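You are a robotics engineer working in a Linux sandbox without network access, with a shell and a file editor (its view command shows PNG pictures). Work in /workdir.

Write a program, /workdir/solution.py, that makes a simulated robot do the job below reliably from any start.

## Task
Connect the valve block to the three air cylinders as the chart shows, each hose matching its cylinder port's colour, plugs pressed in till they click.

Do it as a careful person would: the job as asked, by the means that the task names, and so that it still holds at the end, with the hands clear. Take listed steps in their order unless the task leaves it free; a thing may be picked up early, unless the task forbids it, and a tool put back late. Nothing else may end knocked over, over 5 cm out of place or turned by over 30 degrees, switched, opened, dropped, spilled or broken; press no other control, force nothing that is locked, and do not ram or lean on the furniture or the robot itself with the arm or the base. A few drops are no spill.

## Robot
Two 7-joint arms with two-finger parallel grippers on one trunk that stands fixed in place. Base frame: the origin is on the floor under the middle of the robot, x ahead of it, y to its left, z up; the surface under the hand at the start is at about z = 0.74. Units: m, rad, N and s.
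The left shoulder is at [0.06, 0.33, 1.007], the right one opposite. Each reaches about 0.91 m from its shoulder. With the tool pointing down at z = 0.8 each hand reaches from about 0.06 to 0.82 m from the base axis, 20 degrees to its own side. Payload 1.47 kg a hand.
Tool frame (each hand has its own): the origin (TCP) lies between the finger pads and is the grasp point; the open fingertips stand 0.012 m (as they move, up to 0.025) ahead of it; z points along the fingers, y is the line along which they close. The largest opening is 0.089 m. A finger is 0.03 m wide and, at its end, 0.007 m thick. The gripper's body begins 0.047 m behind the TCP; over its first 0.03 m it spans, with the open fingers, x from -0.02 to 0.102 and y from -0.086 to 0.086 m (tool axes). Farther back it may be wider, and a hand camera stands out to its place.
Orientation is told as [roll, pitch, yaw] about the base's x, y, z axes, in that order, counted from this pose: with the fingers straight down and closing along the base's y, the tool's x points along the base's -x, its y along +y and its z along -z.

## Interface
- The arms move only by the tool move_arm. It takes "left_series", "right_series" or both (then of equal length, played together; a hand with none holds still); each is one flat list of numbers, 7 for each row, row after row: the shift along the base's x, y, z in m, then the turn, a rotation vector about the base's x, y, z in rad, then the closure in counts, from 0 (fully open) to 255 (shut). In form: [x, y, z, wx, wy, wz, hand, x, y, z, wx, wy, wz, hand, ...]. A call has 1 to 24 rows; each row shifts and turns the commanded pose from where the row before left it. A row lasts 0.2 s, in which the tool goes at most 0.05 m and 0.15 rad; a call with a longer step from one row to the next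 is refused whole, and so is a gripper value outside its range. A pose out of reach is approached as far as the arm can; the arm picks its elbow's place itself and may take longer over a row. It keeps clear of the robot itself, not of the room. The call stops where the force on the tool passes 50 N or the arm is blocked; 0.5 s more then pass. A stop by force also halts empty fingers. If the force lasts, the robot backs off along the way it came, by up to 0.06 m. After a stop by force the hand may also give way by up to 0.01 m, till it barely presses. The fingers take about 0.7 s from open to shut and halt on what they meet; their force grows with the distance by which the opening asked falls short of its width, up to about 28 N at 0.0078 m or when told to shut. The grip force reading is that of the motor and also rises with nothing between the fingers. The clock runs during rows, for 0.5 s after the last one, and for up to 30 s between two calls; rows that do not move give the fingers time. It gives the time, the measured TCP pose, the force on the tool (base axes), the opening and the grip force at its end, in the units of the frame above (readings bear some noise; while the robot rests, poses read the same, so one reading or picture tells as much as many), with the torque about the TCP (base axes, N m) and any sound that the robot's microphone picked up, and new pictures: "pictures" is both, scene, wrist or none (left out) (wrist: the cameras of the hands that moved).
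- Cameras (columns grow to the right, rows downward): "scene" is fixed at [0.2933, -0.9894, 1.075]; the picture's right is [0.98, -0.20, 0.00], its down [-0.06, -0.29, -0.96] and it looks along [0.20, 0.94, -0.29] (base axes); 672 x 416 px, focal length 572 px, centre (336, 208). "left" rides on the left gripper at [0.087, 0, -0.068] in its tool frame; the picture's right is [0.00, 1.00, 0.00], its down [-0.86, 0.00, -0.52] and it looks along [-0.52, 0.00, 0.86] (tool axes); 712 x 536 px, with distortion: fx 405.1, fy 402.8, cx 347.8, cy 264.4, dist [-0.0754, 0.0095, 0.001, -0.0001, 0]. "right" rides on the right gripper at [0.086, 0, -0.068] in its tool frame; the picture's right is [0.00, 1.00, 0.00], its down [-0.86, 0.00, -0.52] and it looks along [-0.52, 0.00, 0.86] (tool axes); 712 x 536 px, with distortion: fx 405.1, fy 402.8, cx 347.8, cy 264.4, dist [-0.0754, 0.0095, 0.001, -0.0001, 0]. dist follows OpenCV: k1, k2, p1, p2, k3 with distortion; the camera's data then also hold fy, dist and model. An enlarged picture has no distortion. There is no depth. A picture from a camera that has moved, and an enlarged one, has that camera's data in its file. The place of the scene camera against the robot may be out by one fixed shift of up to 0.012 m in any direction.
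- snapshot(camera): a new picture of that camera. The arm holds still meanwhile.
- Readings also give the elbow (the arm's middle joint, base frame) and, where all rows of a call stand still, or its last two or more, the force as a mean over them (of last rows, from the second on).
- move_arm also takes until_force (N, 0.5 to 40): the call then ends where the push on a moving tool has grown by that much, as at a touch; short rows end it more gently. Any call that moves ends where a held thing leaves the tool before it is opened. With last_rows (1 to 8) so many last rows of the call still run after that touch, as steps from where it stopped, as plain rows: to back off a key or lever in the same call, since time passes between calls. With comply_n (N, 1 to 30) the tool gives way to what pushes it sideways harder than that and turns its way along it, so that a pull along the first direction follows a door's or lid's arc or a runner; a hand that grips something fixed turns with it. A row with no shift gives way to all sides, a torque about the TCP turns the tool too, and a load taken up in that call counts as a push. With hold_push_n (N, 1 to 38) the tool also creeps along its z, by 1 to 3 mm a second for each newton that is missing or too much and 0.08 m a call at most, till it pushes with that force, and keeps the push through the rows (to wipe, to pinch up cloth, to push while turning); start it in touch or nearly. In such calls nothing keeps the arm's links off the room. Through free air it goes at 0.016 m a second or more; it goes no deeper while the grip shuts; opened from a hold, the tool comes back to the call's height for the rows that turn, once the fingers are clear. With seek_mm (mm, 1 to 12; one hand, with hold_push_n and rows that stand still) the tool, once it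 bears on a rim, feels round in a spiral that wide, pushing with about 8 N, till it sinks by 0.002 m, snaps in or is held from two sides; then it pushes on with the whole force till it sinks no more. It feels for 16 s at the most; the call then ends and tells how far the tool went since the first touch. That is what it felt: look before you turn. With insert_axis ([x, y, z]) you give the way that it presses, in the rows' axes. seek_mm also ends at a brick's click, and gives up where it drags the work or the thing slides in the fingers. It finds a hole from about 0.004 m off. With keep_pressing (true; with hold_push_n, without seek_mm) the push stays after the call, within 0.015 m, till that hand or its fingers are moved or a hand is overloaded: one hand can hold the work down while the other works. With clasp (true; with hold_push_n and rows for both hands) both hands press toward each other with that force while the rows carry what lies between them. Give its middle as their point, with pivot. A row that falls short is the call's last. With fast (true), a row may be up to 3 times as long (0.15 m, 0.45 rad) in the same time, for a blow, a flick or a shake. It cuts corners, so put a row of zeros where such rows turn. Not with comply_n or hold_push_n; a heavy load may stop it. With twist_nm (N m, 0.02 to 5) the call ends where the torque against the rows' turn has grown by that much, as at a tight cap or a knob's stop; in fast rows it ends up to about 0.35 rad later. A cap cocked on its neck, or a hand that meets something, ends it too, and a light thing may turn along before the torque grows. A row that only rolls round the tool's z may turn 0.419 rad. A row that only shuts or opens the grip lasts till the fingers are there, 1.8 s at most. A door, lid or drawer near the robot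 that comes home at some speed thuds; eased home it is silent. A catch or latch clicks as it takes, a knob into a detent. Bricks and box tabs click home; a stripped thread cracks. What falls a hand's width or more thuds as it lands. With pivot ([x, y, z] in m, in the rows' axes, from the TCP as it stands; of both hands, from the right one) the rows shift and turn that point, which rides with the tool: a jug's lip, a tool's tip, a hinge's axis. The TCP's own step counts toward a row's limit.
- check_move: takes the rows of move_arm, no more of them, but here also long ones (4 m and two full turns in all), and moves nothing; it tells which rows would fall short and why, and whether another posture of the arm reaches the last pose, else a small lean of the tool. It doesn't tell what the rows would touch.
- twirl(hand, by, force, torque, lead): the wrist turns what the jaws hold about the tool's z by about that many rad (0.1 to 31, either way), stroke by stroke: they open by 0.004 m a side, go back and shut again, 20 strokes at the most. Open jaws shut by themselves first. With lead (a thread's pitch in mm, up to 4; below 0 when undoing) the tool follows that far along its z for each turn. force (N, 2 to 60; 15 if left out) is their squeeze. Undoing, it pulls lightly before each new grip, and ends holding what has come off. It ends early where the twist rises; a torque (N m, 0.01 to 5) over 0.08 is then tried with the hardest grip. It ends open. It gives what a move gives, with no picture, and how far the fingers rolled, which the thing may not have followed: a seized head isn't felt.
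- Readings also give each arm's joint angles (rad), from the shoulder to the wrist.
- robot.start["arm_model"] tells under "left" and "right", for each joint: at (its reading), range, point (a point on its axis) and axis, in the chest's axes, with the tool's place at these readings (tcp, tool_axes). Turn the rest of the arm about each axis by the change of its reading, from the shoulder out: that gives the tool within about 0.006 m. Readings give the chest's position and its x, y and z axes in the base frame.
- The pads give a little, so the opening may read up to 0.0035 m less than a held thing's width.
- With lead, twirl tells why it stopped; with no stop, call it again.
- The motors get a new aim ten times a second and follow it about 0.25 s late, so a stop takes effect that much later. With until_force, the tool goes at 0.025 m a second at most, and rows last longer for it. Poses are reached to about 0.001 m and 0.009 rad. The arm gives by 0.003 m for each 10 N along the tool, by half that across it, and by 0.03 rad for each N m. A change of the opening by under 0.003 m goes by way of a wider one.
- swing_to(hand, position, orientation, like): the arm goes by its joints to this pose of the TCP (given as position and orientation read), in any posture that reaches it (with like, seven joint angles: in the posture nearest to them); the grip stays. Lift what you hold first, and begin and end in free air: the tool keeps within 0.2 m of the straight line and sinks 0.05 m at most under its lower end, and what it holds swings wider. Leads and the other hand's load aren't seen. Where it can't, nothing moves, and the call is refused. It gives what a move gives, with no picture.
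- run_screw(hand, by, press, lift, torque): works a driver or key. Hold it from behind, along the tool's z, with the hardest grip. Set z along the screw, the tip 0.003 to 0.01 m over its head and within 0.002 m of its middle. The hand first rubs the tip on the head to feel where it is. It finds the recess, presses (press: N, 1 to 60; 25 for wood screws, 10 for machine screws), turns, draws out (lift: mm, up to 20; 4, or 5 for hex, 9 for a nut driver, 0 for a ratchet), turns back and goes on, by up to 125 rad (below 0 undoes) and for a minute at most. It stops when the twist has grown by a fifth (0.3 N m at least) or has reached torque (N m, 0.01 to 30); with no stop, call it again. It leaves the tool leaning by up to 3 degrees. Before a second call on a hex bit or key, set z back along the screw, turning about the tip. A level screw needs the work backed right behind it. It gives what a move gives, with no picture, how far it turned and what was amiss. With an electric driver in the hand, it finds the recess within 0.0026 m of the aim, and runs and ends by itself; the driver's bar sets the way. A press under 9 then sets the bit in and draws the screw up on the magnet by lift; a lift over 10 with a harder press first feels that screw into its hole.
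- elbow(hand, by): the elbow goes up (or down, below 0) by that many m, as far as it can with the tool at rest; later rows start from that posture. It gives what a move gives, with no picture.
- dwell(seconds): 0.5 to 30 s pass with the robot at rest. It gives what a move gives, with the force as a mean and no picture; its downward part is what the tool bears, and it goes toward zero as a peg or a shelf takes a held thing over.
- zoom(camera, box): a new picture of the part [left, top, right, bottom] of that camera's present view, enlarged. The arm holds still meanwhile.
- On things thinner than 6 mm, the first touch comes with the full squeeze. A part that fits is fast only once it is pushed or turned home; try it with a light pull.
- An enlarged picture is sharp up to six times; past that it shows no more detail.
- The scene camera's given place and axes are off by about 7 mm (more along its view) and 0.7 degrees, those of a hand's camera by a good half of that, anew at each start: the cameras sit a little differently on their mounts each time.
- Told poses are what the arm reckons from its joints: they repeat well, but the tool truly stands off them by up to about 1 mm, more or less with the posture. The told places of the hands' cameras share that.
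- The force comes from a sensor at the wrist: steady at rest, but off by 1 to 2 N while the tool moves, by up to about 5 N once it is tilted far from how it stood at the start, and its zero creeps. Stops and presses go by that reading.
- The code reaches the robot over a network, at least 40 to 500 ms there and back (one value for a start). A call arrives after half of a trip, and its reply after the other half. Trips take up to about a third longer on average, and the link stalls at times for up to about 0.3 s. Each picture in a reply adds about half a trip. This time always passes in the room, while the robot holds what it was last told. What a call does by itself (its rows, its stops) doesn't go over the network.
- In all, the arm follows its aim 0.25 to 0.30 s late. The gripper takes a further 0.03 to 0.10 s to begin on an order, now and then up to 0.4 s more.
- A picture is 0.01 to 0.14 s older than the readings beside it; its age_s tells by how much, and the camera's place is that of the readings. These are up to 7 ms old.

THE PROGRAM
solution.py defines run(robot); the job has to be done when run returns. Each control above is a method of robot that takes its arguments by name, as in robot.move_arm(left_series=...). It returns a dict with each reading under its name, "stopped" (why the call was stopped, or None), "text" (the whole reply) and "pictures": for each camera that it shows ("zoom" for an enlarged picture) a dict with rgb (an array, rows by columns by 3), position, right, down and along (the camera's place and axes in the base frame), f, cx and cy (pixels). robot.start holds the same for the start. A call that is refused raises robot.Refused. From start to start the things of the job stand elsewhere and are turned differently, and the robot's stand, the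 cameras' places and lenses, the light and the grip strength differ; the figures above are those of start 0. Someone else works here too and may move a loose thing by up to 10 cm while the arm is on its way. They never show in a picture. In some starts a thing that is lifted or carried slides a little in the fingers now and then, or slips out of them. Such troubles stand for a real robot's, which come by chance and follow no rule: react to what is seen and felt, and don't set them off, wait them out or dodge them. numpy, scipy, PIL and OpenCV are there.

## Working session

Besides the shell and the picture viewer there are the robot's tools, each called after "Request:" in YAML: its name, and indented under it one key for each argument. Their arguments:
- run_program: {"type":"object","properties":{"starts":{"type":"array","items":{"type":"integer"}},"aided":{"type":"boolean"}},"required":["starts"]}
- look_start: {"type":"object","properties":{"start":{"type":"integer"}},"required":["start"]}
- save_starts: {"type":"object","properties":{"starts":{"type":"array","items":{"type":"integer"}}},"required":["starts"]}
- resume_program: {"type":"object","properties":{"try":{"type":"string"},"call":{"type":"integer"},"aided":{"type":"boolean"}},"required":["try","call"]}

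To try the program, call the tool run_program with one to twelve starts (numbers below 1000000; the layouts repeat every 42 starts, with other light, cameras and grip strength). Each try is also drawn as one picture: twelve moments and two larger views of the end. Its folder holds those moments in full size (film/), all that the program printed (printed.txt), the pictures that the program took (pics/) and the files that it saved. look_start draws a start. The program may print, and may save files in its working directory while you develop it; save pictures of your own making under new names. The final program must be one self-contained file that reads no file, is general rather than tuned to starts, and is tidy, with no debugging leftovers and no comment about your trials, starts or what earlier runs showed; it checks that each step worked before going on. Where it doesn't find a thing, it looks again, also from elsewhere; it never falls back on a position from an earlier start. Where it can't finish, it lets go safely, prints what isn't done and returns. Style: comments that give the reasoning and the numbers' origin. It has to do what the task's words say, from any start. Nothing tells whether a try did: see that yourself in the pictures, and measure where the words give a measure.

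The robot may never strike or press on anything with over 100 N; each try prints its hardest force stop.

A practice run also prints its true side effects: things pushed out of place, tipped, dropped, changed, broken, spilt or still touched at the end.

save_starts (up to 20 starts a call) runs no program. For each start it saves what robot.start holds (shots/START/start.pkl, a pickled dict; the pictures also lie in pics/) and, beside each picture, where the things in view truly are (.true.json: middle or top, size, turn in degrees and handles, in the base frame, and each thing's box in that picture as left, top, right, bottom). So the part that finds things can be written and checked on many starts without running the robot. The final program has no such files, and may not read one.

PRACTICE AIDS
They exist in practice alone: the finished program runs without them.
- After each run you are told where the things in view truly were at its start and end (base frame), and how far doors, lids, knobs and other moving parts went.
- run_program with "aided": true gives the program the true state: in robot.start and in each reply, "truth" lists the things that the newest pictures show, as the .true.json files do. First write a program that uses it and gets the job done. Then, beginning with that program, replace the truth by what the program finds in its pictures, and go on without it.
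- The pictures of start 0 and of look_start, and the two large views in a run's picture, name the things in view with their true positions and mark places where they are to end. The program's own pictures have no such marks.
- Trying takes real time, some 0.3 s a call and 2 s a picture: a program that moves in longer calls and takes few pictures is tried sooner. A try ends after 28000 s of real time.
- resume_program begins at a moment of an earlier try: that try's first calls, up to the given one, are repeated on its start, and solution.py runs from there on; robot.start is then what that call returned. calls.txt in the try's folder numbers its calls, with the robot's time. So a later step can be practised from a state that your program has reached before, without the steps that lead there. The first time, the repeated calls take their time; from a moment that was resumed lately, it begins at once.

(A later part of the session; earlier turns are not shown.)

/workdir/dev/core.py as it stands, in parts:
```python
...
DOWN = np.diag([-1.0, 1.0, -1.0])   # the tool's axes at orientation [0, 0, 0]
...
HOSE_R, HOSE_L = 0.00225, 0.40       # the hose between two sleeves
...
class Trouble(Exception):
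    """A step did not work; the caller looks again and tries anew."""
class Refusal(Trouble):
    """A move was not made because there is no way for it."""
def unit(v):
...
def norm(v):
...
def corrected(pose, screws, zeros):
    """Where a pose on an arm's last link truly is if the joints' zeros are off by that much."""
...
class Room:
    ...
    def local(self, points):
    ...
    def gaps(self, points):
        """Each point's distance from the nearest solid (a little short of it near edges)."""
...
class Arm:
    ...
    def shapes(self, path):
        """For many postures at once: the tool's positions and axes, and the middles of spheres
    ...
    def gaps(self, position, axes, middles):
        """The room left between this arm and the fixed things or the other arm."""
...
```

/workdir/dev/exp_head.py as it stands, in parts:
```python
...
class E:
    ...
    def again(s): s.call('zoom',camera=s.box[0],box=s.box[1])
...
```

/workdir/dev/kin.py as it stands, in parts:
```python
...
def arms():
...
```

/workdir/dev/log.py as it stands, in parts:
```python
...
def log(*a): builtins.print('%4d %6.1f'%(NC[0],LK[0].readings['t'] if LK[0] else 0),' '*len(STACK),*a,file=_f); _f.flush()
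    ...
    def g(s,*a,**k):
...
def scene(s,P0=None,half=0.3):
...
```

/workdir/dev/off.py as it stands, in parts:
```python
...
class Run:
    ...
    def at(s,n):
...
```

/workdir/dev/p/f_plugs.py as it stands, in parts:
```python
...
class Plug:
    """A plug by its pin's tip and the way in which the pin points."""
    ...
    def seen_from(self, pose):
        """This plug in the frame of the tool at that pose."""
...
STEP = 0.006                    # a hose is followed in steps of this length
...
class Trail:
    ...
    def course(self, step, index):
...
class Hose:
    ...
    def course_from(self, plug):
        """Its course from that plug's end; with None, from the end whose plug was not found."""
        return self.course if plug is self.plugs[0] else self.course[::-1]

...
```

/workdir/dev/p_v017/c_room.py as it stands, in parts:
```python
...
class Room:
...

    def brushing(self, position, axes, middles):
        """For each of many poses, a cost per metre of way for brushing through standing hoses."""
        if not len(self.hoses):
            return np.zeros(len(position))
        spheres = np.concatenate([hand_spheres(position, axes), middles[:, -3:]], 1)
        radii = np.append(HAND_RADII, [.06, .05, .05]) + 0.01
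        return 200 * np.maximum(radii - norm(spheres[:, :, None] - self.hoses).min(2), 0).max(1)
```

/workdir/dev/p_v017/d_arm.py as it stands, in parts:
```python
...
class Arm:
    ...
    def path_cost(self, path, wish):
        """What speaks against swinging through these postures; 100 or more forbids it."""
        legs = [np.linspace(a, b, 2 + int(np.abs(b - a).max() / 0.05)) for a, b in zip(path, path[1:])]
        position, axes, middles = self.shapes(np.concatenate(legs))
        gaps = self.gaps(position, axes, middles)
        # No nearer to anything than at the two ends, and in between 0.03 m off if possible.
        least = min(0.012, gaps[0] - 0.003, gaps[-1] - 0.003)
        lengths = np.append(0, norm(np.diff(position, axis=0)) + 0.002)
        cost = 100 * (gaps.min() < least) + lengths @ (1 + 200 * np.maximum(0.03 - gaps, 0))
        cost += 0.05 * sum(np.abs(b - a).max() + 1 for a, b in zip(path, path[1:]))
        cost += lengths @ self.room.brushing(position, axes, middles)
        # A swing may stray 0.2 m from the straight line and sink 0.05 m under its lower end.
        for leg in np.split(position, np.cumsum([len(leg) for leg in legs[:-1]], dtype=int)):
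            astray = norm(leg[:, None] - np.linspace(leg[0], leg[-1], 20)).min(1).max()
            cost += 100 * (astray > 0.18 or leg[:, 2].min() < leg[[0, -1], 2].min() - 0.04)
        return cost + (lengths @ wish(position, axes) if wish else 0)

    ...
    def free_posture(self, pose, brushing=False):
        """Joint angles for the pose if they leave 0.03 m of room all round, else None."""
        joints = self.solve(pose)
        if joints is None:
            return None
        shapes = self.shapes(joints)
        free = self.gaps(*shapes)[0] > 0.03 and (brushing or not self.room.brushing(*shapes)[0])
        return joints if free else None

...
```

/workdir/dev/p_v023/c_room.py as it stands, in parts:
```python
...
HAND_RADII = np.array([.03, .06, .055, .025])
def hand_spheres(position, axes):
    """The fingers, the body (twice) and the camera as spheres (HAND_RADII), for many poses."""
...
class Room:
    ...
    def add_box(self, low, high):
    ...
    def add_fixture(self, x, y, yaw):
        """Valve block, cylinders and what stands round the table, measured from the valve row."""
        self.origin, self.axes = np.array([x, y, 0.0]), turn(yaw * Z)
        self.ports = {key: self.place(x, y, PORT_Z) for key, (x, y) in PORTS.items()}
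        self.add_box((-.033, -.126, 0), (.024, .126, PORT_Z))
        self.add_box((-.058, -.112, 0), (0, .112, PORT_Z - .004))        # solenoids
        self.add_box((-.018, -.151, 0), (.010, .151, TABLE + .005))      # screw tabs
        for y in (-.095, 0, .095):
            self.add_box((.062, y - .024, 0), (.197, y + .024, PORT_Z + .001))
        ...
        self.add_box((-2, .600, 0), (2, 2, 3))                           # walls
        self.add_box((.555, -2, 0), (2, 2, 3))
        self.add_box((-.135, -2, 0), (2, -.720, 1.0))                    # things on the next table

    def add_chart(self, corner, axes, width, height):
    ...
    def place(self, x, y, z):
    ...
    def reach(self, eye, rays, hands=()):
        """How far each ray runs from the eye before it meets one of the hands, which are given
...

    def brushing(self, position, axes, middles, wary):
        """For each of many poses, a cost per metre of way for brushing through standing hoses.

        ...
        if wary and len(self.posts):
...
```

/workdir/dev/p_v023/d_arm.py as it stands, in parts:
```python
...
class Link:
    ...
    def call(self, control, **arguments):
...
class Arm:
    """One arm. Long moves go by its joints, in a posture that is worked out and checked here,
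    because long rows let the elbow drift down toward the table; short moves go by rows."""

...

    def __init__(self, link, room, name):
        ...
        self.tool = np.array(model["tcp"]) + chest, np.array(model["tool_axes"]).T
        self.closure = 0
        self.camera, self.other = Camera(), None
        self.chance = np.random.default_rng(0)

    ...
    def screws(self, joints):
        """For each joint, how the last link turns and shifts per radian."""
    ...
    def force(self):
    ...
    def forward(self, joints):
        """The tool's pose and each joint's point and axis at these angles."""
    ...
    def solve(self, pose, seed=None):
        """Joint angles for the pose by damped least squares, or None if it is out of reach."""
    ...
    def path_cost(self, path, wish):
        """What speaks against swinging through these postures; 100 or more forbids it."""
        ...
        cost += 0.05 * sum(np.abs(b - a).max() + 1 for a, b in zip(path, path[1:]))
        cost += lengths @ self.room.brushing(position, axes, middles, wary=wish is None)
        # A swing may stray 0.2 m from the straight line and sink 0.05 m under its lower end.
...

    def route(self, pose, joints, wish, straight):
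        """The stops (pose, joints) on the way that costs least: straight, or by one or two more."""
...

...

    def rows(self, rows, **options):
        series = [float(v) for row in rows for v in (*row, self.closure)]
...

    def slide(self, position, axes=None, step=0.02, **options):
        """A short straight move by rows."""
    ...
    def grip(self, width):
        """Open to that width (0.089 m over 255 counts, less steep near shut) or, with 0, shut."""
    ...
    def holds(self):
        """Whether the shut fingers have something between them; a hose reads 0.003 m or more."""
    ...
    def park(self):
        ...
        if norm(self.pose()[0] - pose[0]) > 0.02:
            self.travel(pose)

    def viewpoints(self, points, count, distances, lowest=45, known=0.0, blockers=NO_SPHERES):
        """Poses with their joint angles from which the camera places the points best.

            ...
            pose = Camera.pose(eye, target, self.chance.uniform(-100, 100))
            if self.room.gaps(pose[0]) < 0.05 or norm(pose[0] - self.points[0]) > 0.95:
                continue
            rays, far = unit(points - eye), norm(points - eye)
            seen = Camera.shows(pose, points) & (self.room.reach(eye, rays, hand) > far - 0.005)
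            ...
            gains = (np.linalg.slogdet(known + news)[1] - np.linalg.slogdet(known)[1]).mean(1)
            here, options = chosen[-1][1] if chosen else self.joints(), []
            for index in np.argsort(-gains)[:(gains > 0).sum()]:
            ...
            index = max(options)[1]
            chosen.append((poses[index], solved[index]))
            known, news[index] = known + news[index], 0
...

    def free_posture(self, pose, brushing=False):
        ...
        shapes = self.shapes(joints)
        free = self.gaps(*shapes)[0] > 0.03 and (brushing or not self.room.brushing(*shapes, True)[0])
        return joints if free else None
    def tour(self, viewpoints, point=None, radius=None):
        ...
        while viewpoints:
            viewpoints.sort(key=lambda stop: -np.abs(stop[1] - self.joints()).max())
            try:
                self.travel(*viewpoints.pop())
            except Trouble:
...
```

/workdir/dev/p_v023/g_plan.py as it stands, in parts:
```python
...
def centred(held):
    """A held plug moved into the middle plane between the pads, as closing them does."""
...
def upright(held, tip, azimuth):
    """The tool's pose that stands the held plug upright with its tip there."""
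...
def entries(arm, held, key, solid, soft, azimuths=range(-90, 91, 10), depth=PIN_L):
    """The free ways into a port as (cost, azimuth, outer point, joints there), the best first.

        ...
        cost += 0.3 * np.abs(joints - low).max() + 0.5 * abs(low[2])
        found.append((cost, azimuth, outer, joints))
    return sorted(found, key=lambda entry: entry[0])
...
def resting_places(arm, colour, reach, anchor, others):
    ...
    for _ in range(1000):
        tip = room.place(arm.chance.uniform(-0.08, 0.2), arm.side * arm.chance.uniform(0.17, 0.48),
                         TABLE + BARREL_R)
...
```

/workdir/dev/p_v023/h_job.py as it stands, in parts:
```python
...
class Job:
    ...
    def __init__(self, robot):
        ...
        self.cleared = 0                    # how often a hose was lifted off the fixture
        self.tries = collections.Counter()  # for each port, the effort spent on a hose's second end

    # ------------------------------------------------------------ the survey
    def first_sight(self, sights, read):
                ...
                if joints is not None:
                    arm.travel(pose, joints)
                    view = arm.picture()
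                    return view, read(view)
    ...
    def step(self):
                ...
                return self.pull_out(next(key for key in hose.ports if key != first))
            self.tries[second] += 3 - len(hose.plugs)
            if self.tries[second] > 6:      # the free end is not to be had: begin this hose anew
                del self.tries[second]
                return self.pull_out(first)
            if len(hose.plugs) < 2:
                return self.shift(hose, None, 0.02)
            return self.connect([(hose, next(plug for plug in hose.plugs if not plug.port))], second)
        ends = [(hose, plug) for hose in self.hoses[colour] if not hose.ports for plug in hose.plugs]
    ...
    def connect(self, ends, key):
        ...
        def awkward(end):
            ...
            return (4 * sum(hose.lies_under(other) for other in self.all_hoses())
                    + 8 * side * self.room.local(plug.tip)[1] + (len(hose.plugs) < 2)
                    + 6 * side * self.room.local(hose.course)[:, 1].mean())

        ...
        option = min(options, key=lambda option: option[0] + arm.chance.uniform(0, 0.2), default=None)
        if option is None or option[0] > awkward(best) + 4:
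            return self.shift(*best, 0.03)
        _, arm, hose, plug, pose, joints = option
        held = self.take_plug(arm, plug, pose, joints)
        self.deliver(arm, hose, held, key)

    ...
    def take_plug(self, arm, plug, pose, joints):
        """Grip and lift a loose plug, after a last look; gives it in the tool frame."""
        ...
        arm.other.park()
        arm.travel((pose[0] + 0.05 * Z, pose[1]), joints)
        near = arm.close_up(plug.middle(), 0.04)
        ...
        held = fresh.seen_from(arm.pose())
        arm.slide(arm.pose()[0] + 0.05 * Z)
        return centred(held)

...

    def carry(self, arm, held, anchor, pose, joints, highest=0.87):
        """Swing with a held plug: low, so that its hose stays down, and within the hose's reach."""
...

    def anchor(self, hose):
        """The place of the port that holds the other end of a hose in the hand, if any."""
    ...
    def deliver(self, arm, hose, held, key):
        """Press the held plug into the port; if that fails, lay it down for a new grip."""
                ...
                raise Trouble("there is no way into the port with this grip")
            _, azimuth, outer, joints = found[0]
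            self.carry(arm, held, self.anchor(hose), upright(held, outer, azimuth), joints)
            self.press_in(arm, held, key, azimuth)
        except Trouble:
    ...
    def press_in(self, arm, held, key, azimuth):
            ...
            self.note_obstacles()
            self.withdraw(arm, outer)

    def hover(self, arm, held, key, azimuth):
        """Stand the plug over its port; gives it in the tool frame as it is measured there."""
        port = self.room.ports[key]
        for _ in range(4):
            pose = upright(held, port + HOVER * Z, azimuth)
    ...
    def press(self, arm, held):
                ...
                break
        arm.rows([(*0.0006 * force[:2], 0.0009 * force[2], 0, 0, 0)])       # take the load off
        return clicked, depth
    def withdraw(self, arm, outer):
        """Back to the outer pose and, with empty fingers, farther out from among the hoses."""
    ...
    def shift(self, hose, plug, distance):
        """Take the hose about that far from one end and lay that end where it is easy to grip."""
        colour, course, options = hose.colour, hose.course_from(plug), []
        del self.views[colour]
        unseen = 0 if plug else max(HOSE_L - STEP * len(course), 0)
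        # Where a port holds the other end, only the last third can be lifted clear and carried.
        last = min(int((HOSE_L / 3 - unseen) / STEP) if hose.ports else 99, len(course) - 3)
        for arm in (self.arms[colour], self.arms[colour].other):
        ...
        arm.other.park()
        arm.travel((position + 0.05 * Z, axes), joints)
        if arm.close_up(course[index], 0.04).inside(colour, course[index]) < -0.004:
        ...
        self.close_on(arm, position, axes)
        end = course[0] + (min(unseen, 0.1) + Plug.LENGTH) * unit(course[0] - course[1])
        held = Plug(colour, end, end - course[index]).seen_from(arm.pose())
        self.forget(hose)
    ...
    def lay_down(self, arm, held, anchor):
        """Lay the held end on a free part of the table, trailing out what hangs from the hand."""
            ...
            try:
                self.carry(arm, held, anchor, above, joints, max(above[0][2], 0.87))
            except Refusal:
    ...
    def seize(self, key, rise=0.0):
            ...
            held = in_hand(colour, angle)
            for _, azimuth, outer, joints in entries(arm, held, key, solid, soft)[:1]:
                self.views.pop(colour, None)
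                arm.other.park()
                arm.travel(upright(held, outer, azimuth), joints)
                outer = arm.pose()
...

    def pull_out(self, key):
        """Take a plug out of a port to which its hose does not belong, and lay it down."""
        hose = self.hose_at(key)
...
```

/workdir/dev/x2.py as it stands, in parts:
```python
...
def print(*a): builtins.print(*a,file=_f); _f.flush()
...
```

View /workdir/view/a.png

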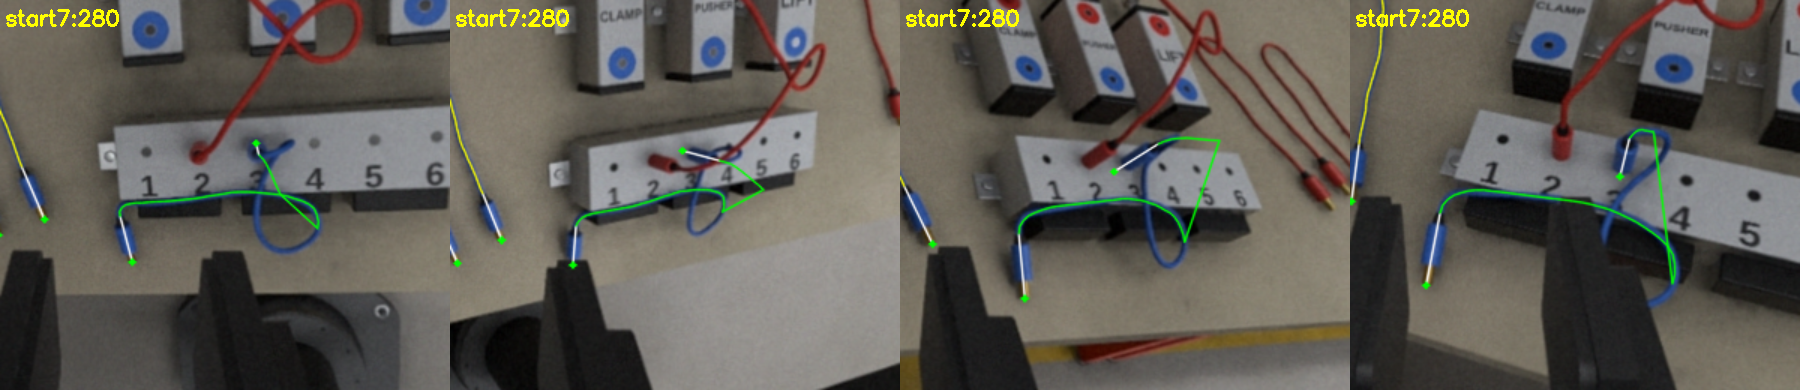

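```bash
cd /workdir/dev; export OMP_NUM_THREADS=1; grep -h -c REFUSED /workdir/runs/022_*/log.txt | tr '\n' ' '; grep "STOP swing_to" /workdir/runs/0{17,22}_*/log.txt | sed 's,/workdir/runs/,,' | cut -c1-230; cat > t31.py <<'E'
from off import *
import re
for d in sorted(glob.glob('/workdir/runs/022_*')):
    run=d.split('/')[-1]; calls=[int(l.split()[0]) for l in open(d+'/log.txt') if 'STOP swing_to' in l]
    if not calls: continue
    R=Run(run)
    for m in R.all:
        if 'swing' in m and m.get('call') in calls:
            arm=R.arm[m['swing']['hand']]; R.at(m['call']); p,A,mid=arm.shapes(np.array(m['q1'])); g=R.room.gaps(mid[0])-arm.LINK_RADII; k=g.argmin()
            print(run,m['call'],arm.name,m['tag'],'tcp',np.round(R.room.local(p[0]),2),'link',k,np.round(R.room.local(mid[0,k]),2),'gap %.3f'%g[k],np.round(m['q1'],1))
Y_=[]
for d in sorted(glob.glob('/workdir/shots/*/pics/*scene.true.json')): pass
E
python3 t31.py
```

```text
24 0 0 0 15 1 1 0 25 0 3 22 017_start15/log.txt: 452  910.7     STOP swing_to stopped (right hand): the held thing left the tool; the commanded pose is now the measured one [] [-0.5, 0.1, 0.5]
017_start15/log.txt: 714 1463.9      STOP swing_to stopped (left hand): the force on the tool passed its limit at 50 N (the readings are from after the stop); the commanded pose is now the measured one [] [-5.8, -15.7, 0.0]
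017_start21/log.txt: 307  740.4      STOP swing_to stopped (right hand): the held thing left the tool; the commanded pose is now the measured one [] [0.0, -0.5, -1.0]
017_start21/log.txt: 327  791.8       STOP swing_to stopped (right hand): the force on the tool passed its limit at 56 N (the readings are from after the stop); the commanded pose is now the measured one [] [-4.8, 13.6, -3.0]
017_start21/log.txt: 363  894.9      STOP swing_to stopped (right hand): the force on the tool passed its limit at 59 N (the readings are from after the stop); the commanded pose is now the measured one [] [-0.2, 0.8, 1.2]
017_start21/log.txt: 526 1366.4      STOP swing_to  ['heard: pop'] [0.1, 0.6, 0.3]
017_start3/log.txt: 243  441.5     STOP swing_to stopped (left hand): the arm was blocked; the commanded pose is now the measured one ['heard: pop'] [-0.8, 2.0, -0.5]
017_start3/log.txt: 278  506.6     STOP swing_to stopped (left hand): the arm was blocked; the commanded pose is now the measured one ['heard: pop'] [-0.3, 0.9, 0.9]
017_start5/log.txt: 416  940.3     STOP swing_to stopped (left hand): the held thing left the tool; the commanded pose is now the measured one [] [-1.4, -0.6, 0.1]
022_start11/log.txt: 327  789.9       STOP swing_to stopped (left hand): the arm was blocked (forearm on something outside); the commanded pose is now the measured one [] [-0.3, 0.7, 0.3]
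022_start11/log.txt: 439  975.5     STOP swing_to stopped (left hand): the arm was blocked; the commanded pose is now the measured one [] [-0.2, 0.5, 0.2]
022_start22/log.txt: 267  547.3     STOP swing_to stopped (right hand): the force on the tool passed its limit at 58 N (the readings are from after the stop); the commanded pose is now the measured one [] [15.0, 16.5, -2.2]
022_start22/log.txt: 269  555.5      STOP swing_to stopped (right hand): the force on the tool passed its limit at 50 N (the readings are from after the stop); the commanded pose is now the measured one [] [12.3, 16.0, -6.4]
022_start22/log.txt: 274  567.4     STOP swing_to stopped (right hand): the force on the tool passed its limit at 58 N (the readings are from after the stop); the commanded pose is now the measured one [] [0.4, -1.0, -0.4]
022_start22/log.txt: 304  659.2      STOP swing_to stopped (right hand): the force on the tool passed its limit at 50 N (the readings are from after the stop); the commanded pose is now the measured one [] [0.0, -1.5, 0.0]
022_start24/log.txt: 190  349.0     STOP swing_to stopped (left hand): the arm was blocked; the commanded pose is now the measured one [] [0.9, 0.4, -0.2]
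022_start34/log.txt: 434  906.7       STOP swing_to stopped (left hand): the arm was blocked; the commanded pose is now the measured one [] [-0.2, -0.5, 0.7]
022_start34/log.txt: 435  909.6       STOP swing_to stopped (left hand): the arm was blocked (forearm on something outside); the commanded pose is now the measured one [] [-0.3, -0.1, 1.1]
022_start5/log.txt: 368  788.8     STOP swing_to stopped (left hand): the force on the tool passed its limit at 54 N (the readings are from after the stop); the commanded pose is now the measured one [] [-2.3, -2.7, -8.2]
022_start5/log.txt: 369  791.2     STOP swing_to  ['heard: pop, thud'] [-0.5, -0.3, 0.5]
022_start7/log.txt: 288  551.9      STOP swing_to stopped (left hand): the force on the tool passed its limit at 54 N (the readings are from after the stop); the commanded pose is now the measured one [] [4.8, -20.9, -10.5]
022_start7/log.txt:1384 2612.5       STOP swing_to stopped (left hand): the force on the tool passed its limit at 56 N (the readings are from after the stop); the commanded pose is now the measured one ['heard: rip'] [0.7, -1.6, 1
022_start11 327 left measure tcp [0.12 0.23 0.85] link 0 [-0.23  0.47  1.18] gap 0.050 [-0.2  0.8  0.2  1.8  1.5  1.2 -1.4]
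022_start11 439 left look tcp [-0.1   0.3   1.09] link 0 [-0.59  0.48  1.27] gap 0.043 [ 0.4 -0.6  0.   2.4 -0.   0.9  0.1]
022_start22 267 right connect tcp [-0.05 -0.06  0.87] link 6 [-0.29 -0.12  0.92] gap 0.117 [ 1.1  0.5  0.   2.4  0.9 -0.9 -0.1]
022_start22 269 right lay_down tcp [-0.05 -0.06  0.9 ] link 6 [-0.24 -0.19  1.02] gap 0.176 [ 0.6  0.2  0.2  2.5  0.3 -0.3  0.3]
022_start22 274 right look tcp [-0.04 -0.06  0.93] link 6 [-0.23 -0.21  1.04] gap 0.197 [ 0.5  0.1  0.3  2.5  0.1 -0.3  0.4]
022_start22 304 right lay_down tcp [-0.01 -0.31  1.01] link 0 [-0.45 -0.42  1.3 ] gap 0.240 [ 0.2 -0.1  0.   2.1 -0.   1.   0. ]
022_start24 190 left look tcp [-0.09  0.28  1.07] link 0 [-0.59  0.48  1.18] gap 0.045 [ 0.4 -1.1 -0.   2.7 -0.   1.   0.3]
022_start34 434 left measure tcp [0.12 0.24 0.86] link 0 [-0.23  0.47  1.19] gap 0.052 [-0.2  0.7  0.2  1.8  1.5  1.3 -1.3]
022_start34 435 left measure tcp [0.14 0.25 0.85] link 0 [-0.23  0.47  1.18] gap 0.057 [-0.2  0.8  0.2  1.7  1.4  1.2 -1.6]
022_start5 368 left look tcp [0.03 0.28 0.9 ] link 8 [0.1  0.18 1.04] gap 0.210 [ 0.2  0.6  0.   1.5 -0.5  1.6 -0.2]
022_start5 369 left look tcp [0.21 0.39 1.07] link 8 [0.18 0.39 1.26] gap 0.164 [-0.1  0.8 -0.1  0.7  0.   1.6  1. ]
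022_start7 288 left lay_down tcp [-0.02  0.16  0.92] link 8 [0.01 0.14 1.11] gap 0.277 [ 0.3  0.3 -0.1  1.7  0.   1.3  2.6]
022_start7 1384 left lay_down tcp [0.16 0.19 0.85] link 8 [0.05 0.29 0.96] gap 0.131 [ 0.1  0.6 -0.   1.8  1.7  0.5  0.1]
```

```bash
cd /workdir/dev; ./lg.sh 022_start7 220 1340 1430; cat /workdir/runs/022_start7/printed.txt | tail -5; python3 pp.py 022_start7 4 0.6 1366-1410:shift,scene,look
```

```text
1343 2532.8 look blue
1375 2584.7 connect (1, (valve, 3))
1375 2584.7 shift (blue, < [0.782 0.175 0.749] [-0.26 0.96 -0.04] 0.86>, 0.03)
1383 2610.6 lay_down (left)
1384 2612.5 STOP swing_to stopped (left hand): F passed its limit at 56 N [heard: rip] [0.7, -1.6, 1.3]
1384 2612.5 TROUBLE the left arm was stopped on its way
1386 2622.6 STOP move_arm stopped in row 6 (left hand): F changed by as much as was asked [] [0.9, 0.1, 1.3]
1388 2626.1 look blue
1416 2677.1 shift (blue, None, 0.02)
1423 2698.4 lay_down (left)
1427 2709.9 laid [0.5802 0.3143 0.822 ]
1428 2709.9 look blue
```

View /workdir/view/a.png

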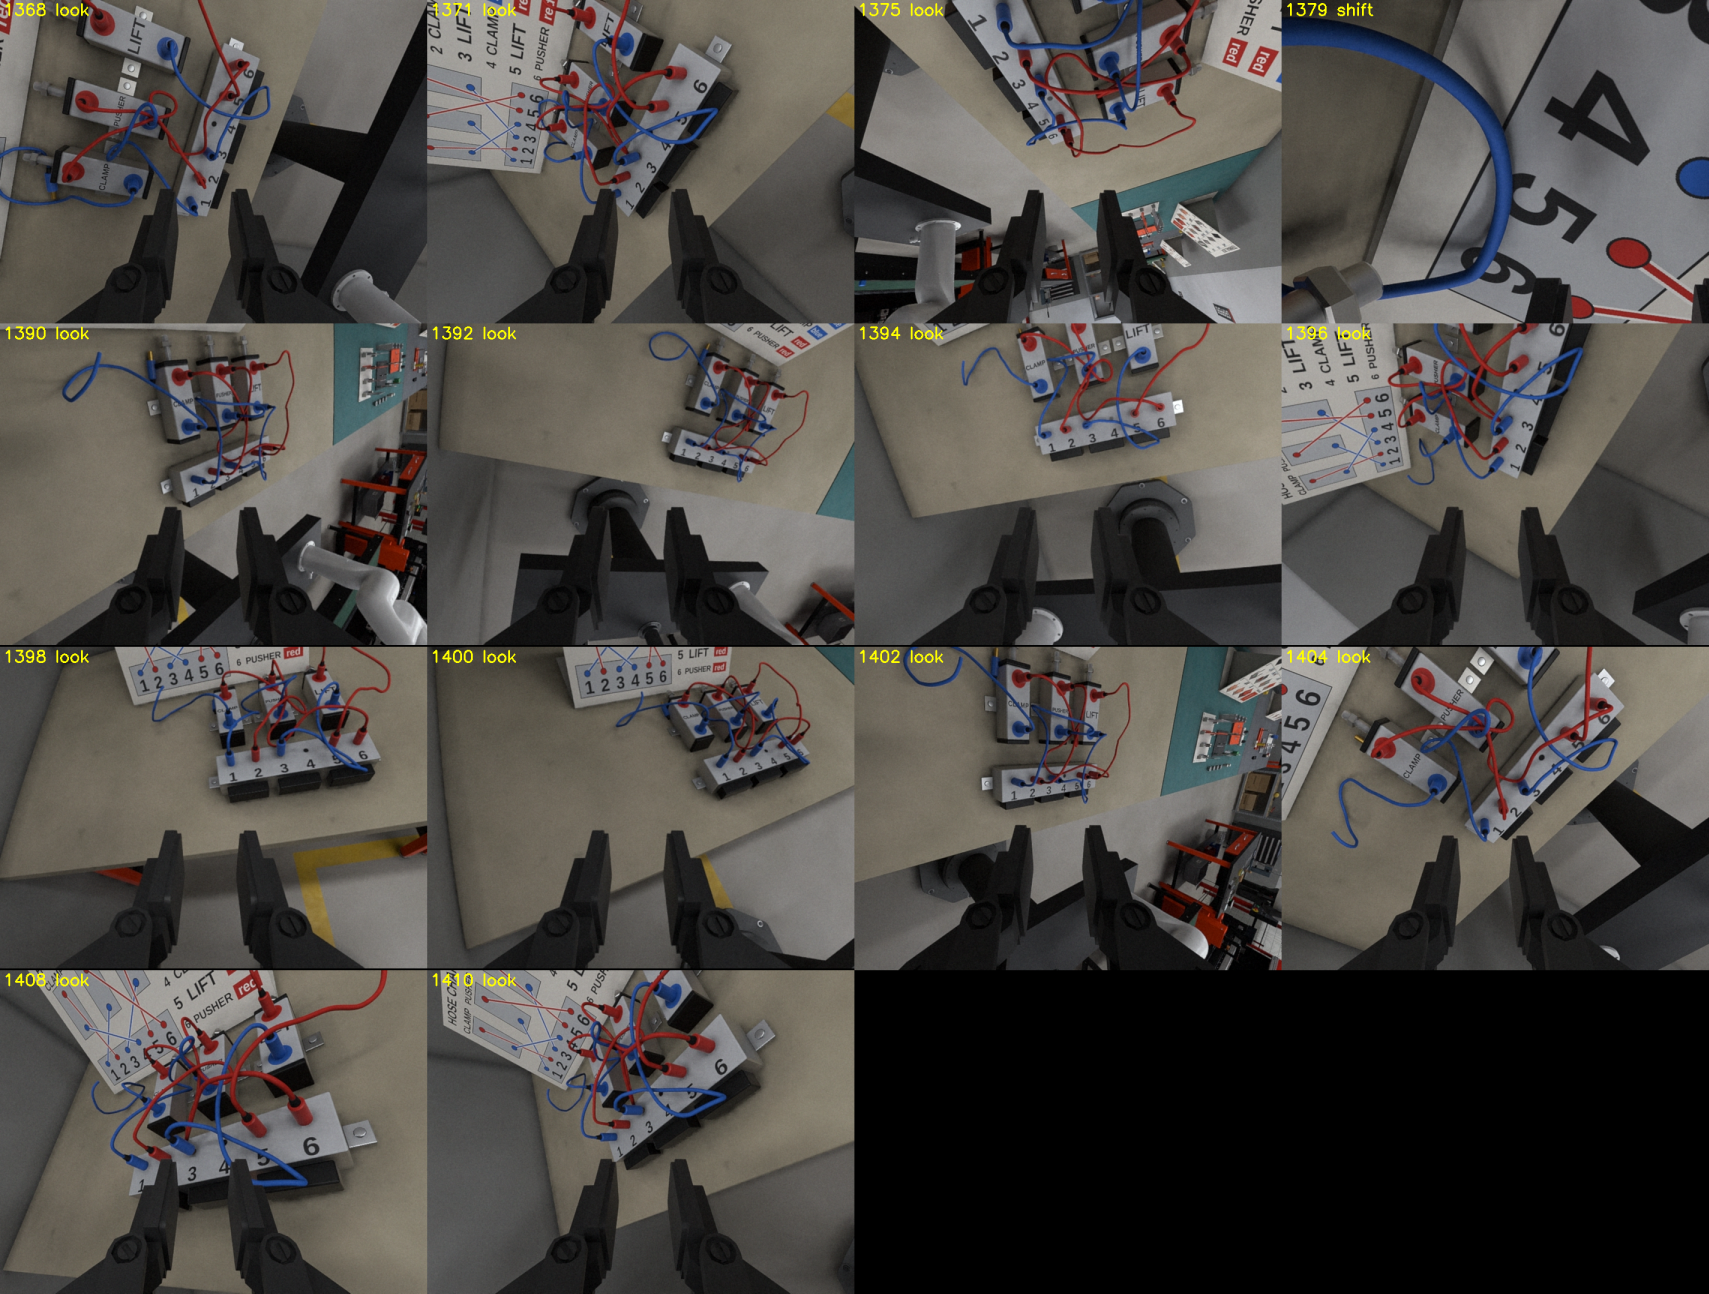

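```bash
cd /workdir/dev; python3 - <<'E'
s=open('p/c_room.py').read()
s=s.replace('''        self.add_box((.555, -2, 0), (2, 2, 3))
''','''        self.add_box((.555, -2, 0), (2, 2, 3))
        self.add_box((-2, .535, 1.05), (2, 2, 3))        # a margin for the elbow's wide housing
''')
i=s.index('    def brushing(')
s=s[:i]+'''    def brushing(self, position, axes, middles):
        """For each of many poses, a cost per metre of way for brushing through standing hoses.

        These sway and are not always seen, so all the space that they may fill counts too."""
        spheres = np.concatenate([hand_spheres(position, axes), middles[:, -3:]], 1)
        radii = np.append(HAND_RADII, [.06, .05, .05])
        near = radii + 0.02 - norm(spheres[:, :, None] - self.hoses).min(2, initial=9)
        out = np.abs(self.local(spheres) - (.08, 0, .86)) - (.11, .19, .125)
        within = radii - norm(np.maximum(out, 0)) - np.minimum(out.max(2), 0)
        return 200 * np.maximum(near, 0).max(1) + 150 * np.maximum(within, 0).max(1) * any(self.posts.flat)
'''
open('p/c_room.py','w').write(s)

s=open('p/d_arm.py').read()
s=s.replace('''    """One arm. Long moves go by its joints, in a posture that is worked out and checked here,
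    because long rows let the elbow drift down toward the table; short moves go by rows."""''','''    """One arm. Its postures are worked out and checked here, because long runs of rows let the
    elbow drift down toward the table."""''')
s=s.replace('''        self.closure = 0
''','''        self.closure, self.snags = 0, 0
''')
s=s.replace("self.room.brushing(position, axes, middles, wary=wish is None)","self.room.brushing(position, axes, middles)")
i=s.index('    def route('); j=s.index('    def rows(')
s=s[:i]+'''    def stops(self, corners, joints, pace):
        """Postures that lead the tool through the corners to these joint angles, or None.

        The tool turns as it would in a single swing: early with a pace under 1, else late."""
        start, stops = self.joints(), []
        line = np.array([self.forward(start)[0][0], *corners, self.forward(joints)[0][0]])
        way = np.cumsum(norm(np.diff(line, axis=0)) + 0.01)
        for corner, share in zip(corners, (way / way[-1]) ** pace):
            seed = start + share * (joints - start)
            stops.append(self.solve((corner, self.forward(seed)[0][1]), seed))
            if stops[-1] is None:
                return None
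        return stops + [joints]

    def route(self, joints, via, wish):
        """The postures on the way that costs least: straight, or with a corner near each end.

        The corners are drawn, up and back along the fingers, and the best ones varied."""
        start, chance = self.joints(), self.chance
        ends = self.forward(start)[0], self.forward(joints)[0]
        direct = norm(ends[1][0] - ends[0][0]) + 0.05 * np.abs(joints - start).max()
        least, best, corners = 100 if via else self.path_cost([start, joints], wish), [joints], None
        for count in range(200):
            if least < (1.3 * direct + 0.15 + 0.003 * count if count < 90 else 100):
                break
            if corners is not None and count > 30 and count % 3:
                tried = corners + chance.normal(0, 0.02, (2, 3))
            else:
                tried = np.array([position + chance.uniform() * (
                    chance.uniform(0, 0.25) * Z - chance.uniform(0, 0.2) * axes[:, 2]
                    + chance.normal(0, 0.06, 3)) for position, axes in ends])
            stops = self.stops([tried[0], *via, tried[1]], joints, chance.lognormal(0, 0.5))
            cost = 999 if stops is None else self.path_cost([start, *stops], wish)
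            if cost < least:
                least, best, corners = cost, stops, tried
        if least >= 100:
            raise Refusal(f"the {self.name} arm has no free way there")
        return best

    def travel(self, joints, via=(), wish=None):
        """Go to that posture, by way of the given points, if any.

        A swing stops only at 50 N, which can tear a hose off its plug. So a hand that holds
        a hose, or is near standing ones, feels its way by slow rows."""
        for stop in self.route(joints, via, wish):
            start = self.joints()
            length = norm(np.diff(self.shapes(np.linspace(start, stop, 5))[0], axis=0)).sum()
            pieces = np.linspace(start, stop, 2 + int(max(length / 0.15, np.abs(stop - start).max() / 0.7)))
            felt = [self.holds() or self.room.brushing(*self.shapes(np.linspace(a, b, 5))).max() > 2
                    for a, b in zip(pieces, pieces[1:])]
            for piece, now, then in zip(pieces[1:], felt, felt[1:] + [True]):
                if now:
                    self.feel(piece)
                elif then:
                    self.swing(piece)
        self.snags = 0

    def feel(self, joints):
        """Go to a posture near by, unless something pulls. A hand that is caught again and again
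        may pull harder: a plug leaves its port at 9 N and can be put back."""
        start, limit = self.pose(), min(8 + 3 * self.snags, 25)
        if self.slide(*self.forward(joints)[0], until_force=limit)["stopped"]:
            self.snags += 1
            self.slide(*start, until_force=limit)
            raise Trouble(f"the {self.name} hand is held back by a hose")
        if np.abs(self.joints() - joints).max() > 0.25:
            self.swing(joints)

    def swing(self, joints, halvings=3):
        """The robot refuses some swings that turn the wrist far: these go in parts, or by rows."""
        pose = self.forward(joints)[0]
        position, axes = corrected(pose, self.screws(joints), -self.camera.error[6:13])
        angles = Rotation.from_matrix(axes @ DOWN).as_euler("xyz")
        try:
            reply = self.link.call("swing_to", hand=self.name, position=position.tolist(),
                                   orientation=angles.tolist(), like=joints.tolist())
        except Refusal:
            if halvings and np.abs(joints - self.joints()).max() > 0.3:
                self.swing((self.joints() + joints) / 2, halvings - 1)
                return self.swing(joints, halvings - 1)
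            reply = self.slide(*pose, until_force=8)
        if reply["stopped"] or norm(self.pose()[0] - pose[0]) > 0.01:
            raise Trouble(f"the {self.name} arm was stopped on its way")

'''+s[j:]
s=s.replace('''            self.travel(pose)
''','''            self.travel(self.solve(pose))
''')
s=s.replace('''"""Poses with their joint angles from which the camera places the points best.''','''"""Postures from which the camera places the points best.''')
s=s.replace('''            if self.room.gaps(pose[0]) < 0.05 or norm(pose[0] - self.points[0]) > 0.95:
                continue
''','''            if (self.room.gaps(pose[0]) < 0.05 or norm(pose[0] - self.points[0]) > 0.95
                    or pose[0][0] < 0.22 or self.side * pose[0][1] < -0.3):     # near the trunk
                continue
''')
s=s.replace("chosen[-1][1] if chosen","chosen[-1] if chosen").replace("chosen.append((poses[index], solved[index]))","chosen.append(solved[index])")
s=s.replace("self.room.brushing(*shapes, True)[0]","self.room.brushing(*shapes)[0]")
s=s.replace("np.abs(stop[1] - self.joints())","np.abs(stop - self.joints())").replace("self.travel(*viewpoints.pop())","self.travel(viewpoints.pop())")
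open('p/d_arm.py','w').write(s)

s=open('p/g_plan.py').read()
s=s.replace("arm.chance.uniform(-0.08, 0.2), arm.side","arm.chance.uniform(-0.04, 0.18), arm.side")
s=s.replace('''    """The free ways into a port as (cost, azimuth, outer point, joints there), the best first.''','''    """The free ways into a port as (cost, azimuth, joints at the outer point), the best first.''')
s=s.replace("found.append((cost, azimuth, outer, joints))","found.append((cost, azimuth, joints))")
open('p/g_plan.py','w').write(s)

s=open('p/h_job.py').read()
def R(a,b):
    global s
    assert s.count(a)==1,(a,s.count(a)); s=s.replace(a,b)
R('''        self.tries = collections.Counter()  # for each port, the effort spent on a hose's second end
''','''        self.fumbles = 0                    # how many grips on a plug have failed in a row
        self.tries = collections.Counter()  # for each port, the steps spent on a hose's second end
''')
R("arm.travel(pose, joints)\n                    view","arm.travel(joints)\n                    view")
R('''            self.tries[second] += 3 - len(hose.plugs)
            if self.tries[second] > 6:      # the free end is not to be had: begin this hose anew
                del self.tries[second]
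                return self.pull_out(first)
            if len(hose.plugs) < 2:
                return self.shift(hose, None, 0.02)
''','''            self.tries[second] += 1
            if len(hose.plugs) < 2 or self.tries[second] > 5:
                del self.tries[second]      # the free end is not to be had: begin this hose anew
                return self.pull_out(first, again=True)
''')
R("+ (len(hose.plugs) < 2)\n","+ 3 * (len(hose.plugs) < 2)\n")
R('''        if option is None or option[0] > awkward(best) + 4:
            return self.shift(*best, 0.03)
        _, arm, hose, plug, pose, joints = option
        held = self.take_plug(arm, plug, pose, joints)
''','''        if option is None or option[0] > awkward(best) + 4 or self.fumbles >= 2:
            self.fumbles = 0
            return self.shift(*best, 0.03)
        _, arm, hose, plug, pose, joints = option
        self.fumbles += 1
        held = self.take_plug(arm, plug, pose, joints)
        self.fumbles = 0
''')
R("arm.travel((pose[0] + 0.05 * Z, pose[1]), joints)","arm.travel(joints)")
R('''        arm.slide(arm.pose()[0] + 0.05 * Z)
        return centred(held)''','''        arm.slide(arm.pose()[0] + 0.05 * Z, until_force=8)
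        return centred(held)''')
i=s.index('    def carry('); j=s.index('    def anchor(')
s=s[:i]+'''    def carry(self, arm, held, anchor, joints):
        """Bring the hand with a held end to that posture.

        A hose that a port holds has to stay within its reach. A loose one is first drawn up over
        the middle of its side of the table. That frees it from its neighbours and sets its other
        plug down away from the table's edge and from the piston rods, under which it would jam."""
        def wish(position, axes):
            tip = position + axes @ held.tip
            cost = 100 * np.maximum(0.05 - self.room.gaps(tip), 0)
            cost += 400 * np.maximum(0.03 - norm(tip[:, None] - self.room.posts).min(1, initial=9), 0)
            return cost if anchor is None else cost + 600 * np.maximum(norm(tip - anchor) - 0.28, 0)

        top = self.room.place(arm.chance.uniform(0.08, 0.12), 0.3 * self.arms[held.colour].side, 1.1)
        if arm.holds():
            arm.travel(joints, [top] if anchor is None else [], wish)
        if not arm.holds():
            raise Trouble("the hose slipped out of the fingers")

'''+s[j:]
R('''            _, azimuth, outer, joints = found[0]
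            self.carry(arm, held, self.anchor(hose), upright(held, outer, azimuth), joints)
''','''            _, azimuth, joints = found[0]
            self.carry(arm, held, self.anchor(hose), joints)
''')
R("0.0009 * force[2]","0.0006 * force[2]")
R('''        """Take the hose about that far from one end and lay that end where it is easy to grip."""''','''        """Take the hose about that far from the plug and lay that end where it is easy to grip."""''')
R('''        unseen = 0 if plug else max(HOSE_L - STEP * len(course), 0)
''','')
R("int((HOSE_L / 3 - unseen) / STEP)","int(HOSE_L / 3 / STEP)")
R("arm.travel((position + 0.05 * Z, axes), joints)","arm.travel(joints)")
R("end = course[0] + (min(unseen, 0.1) + Plug.LENGTH) * unit(course[0] - course[1])\n        held = Plug(colour, end, end - course[index]).seen_from(arm.pose())","held = Plug(colour, plug.tip, plug.tip - course[index]).seen_from(arm.pose())")
R("self.carry(arm, held, anchor, above, joints, max(above[0][2], 0.87))","self.carry(arm, held, anchor, joints)")
R("for _, azimuth, outer, joints in entries","for _, azimuth, joints in entries")
R("arm.travel(upright(held, outer, azimuth), joints)","arm.travel(joints)")
R('''    def pull_out(self, key):
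        """Take a plug out of a port to which its hose does not belong, and lay it down."""''','''    def pull_out(self, key, again=False):
        """Take a plug out of its port and lay it down, or draw its hose out and put it in again."""''')
R('''        self.withdraw(arm, outer)
        self.lay_down(arm, held, self.anchor(hose))
''','''        self.withdraw(arm, outer)
        if again:
            self.deliver(arm, hose, held, key)
        else:
            self.lay_down(arm, held, self.anchor(hose))
''')
open('p/h_job.py','w').write(s)
s=open('p/f_plugs.py').read()
R('''"""Its course from that plug's end; with None, from the end whose plug was not found."""''','''"""Its course from that plug's end."""''')
open('p/f_plugs.py','w').write(s)
E
./mk.sh 80; grep -n "reach\b" p/h_job.py | head -20
```

```text
1925 core.py
292:        A hose that a port holds has to stay within its reach. A loose one is first drawn up over
475:        reach, refusals = norm(held.tip), 0
476:        for goal in resting_places(self.arms[held.colour], held.colour, reach, anchor,
479:            above = position + max(reach - 0.06, 0) * goal.way + (reach + 0.02) * Z, axes
```

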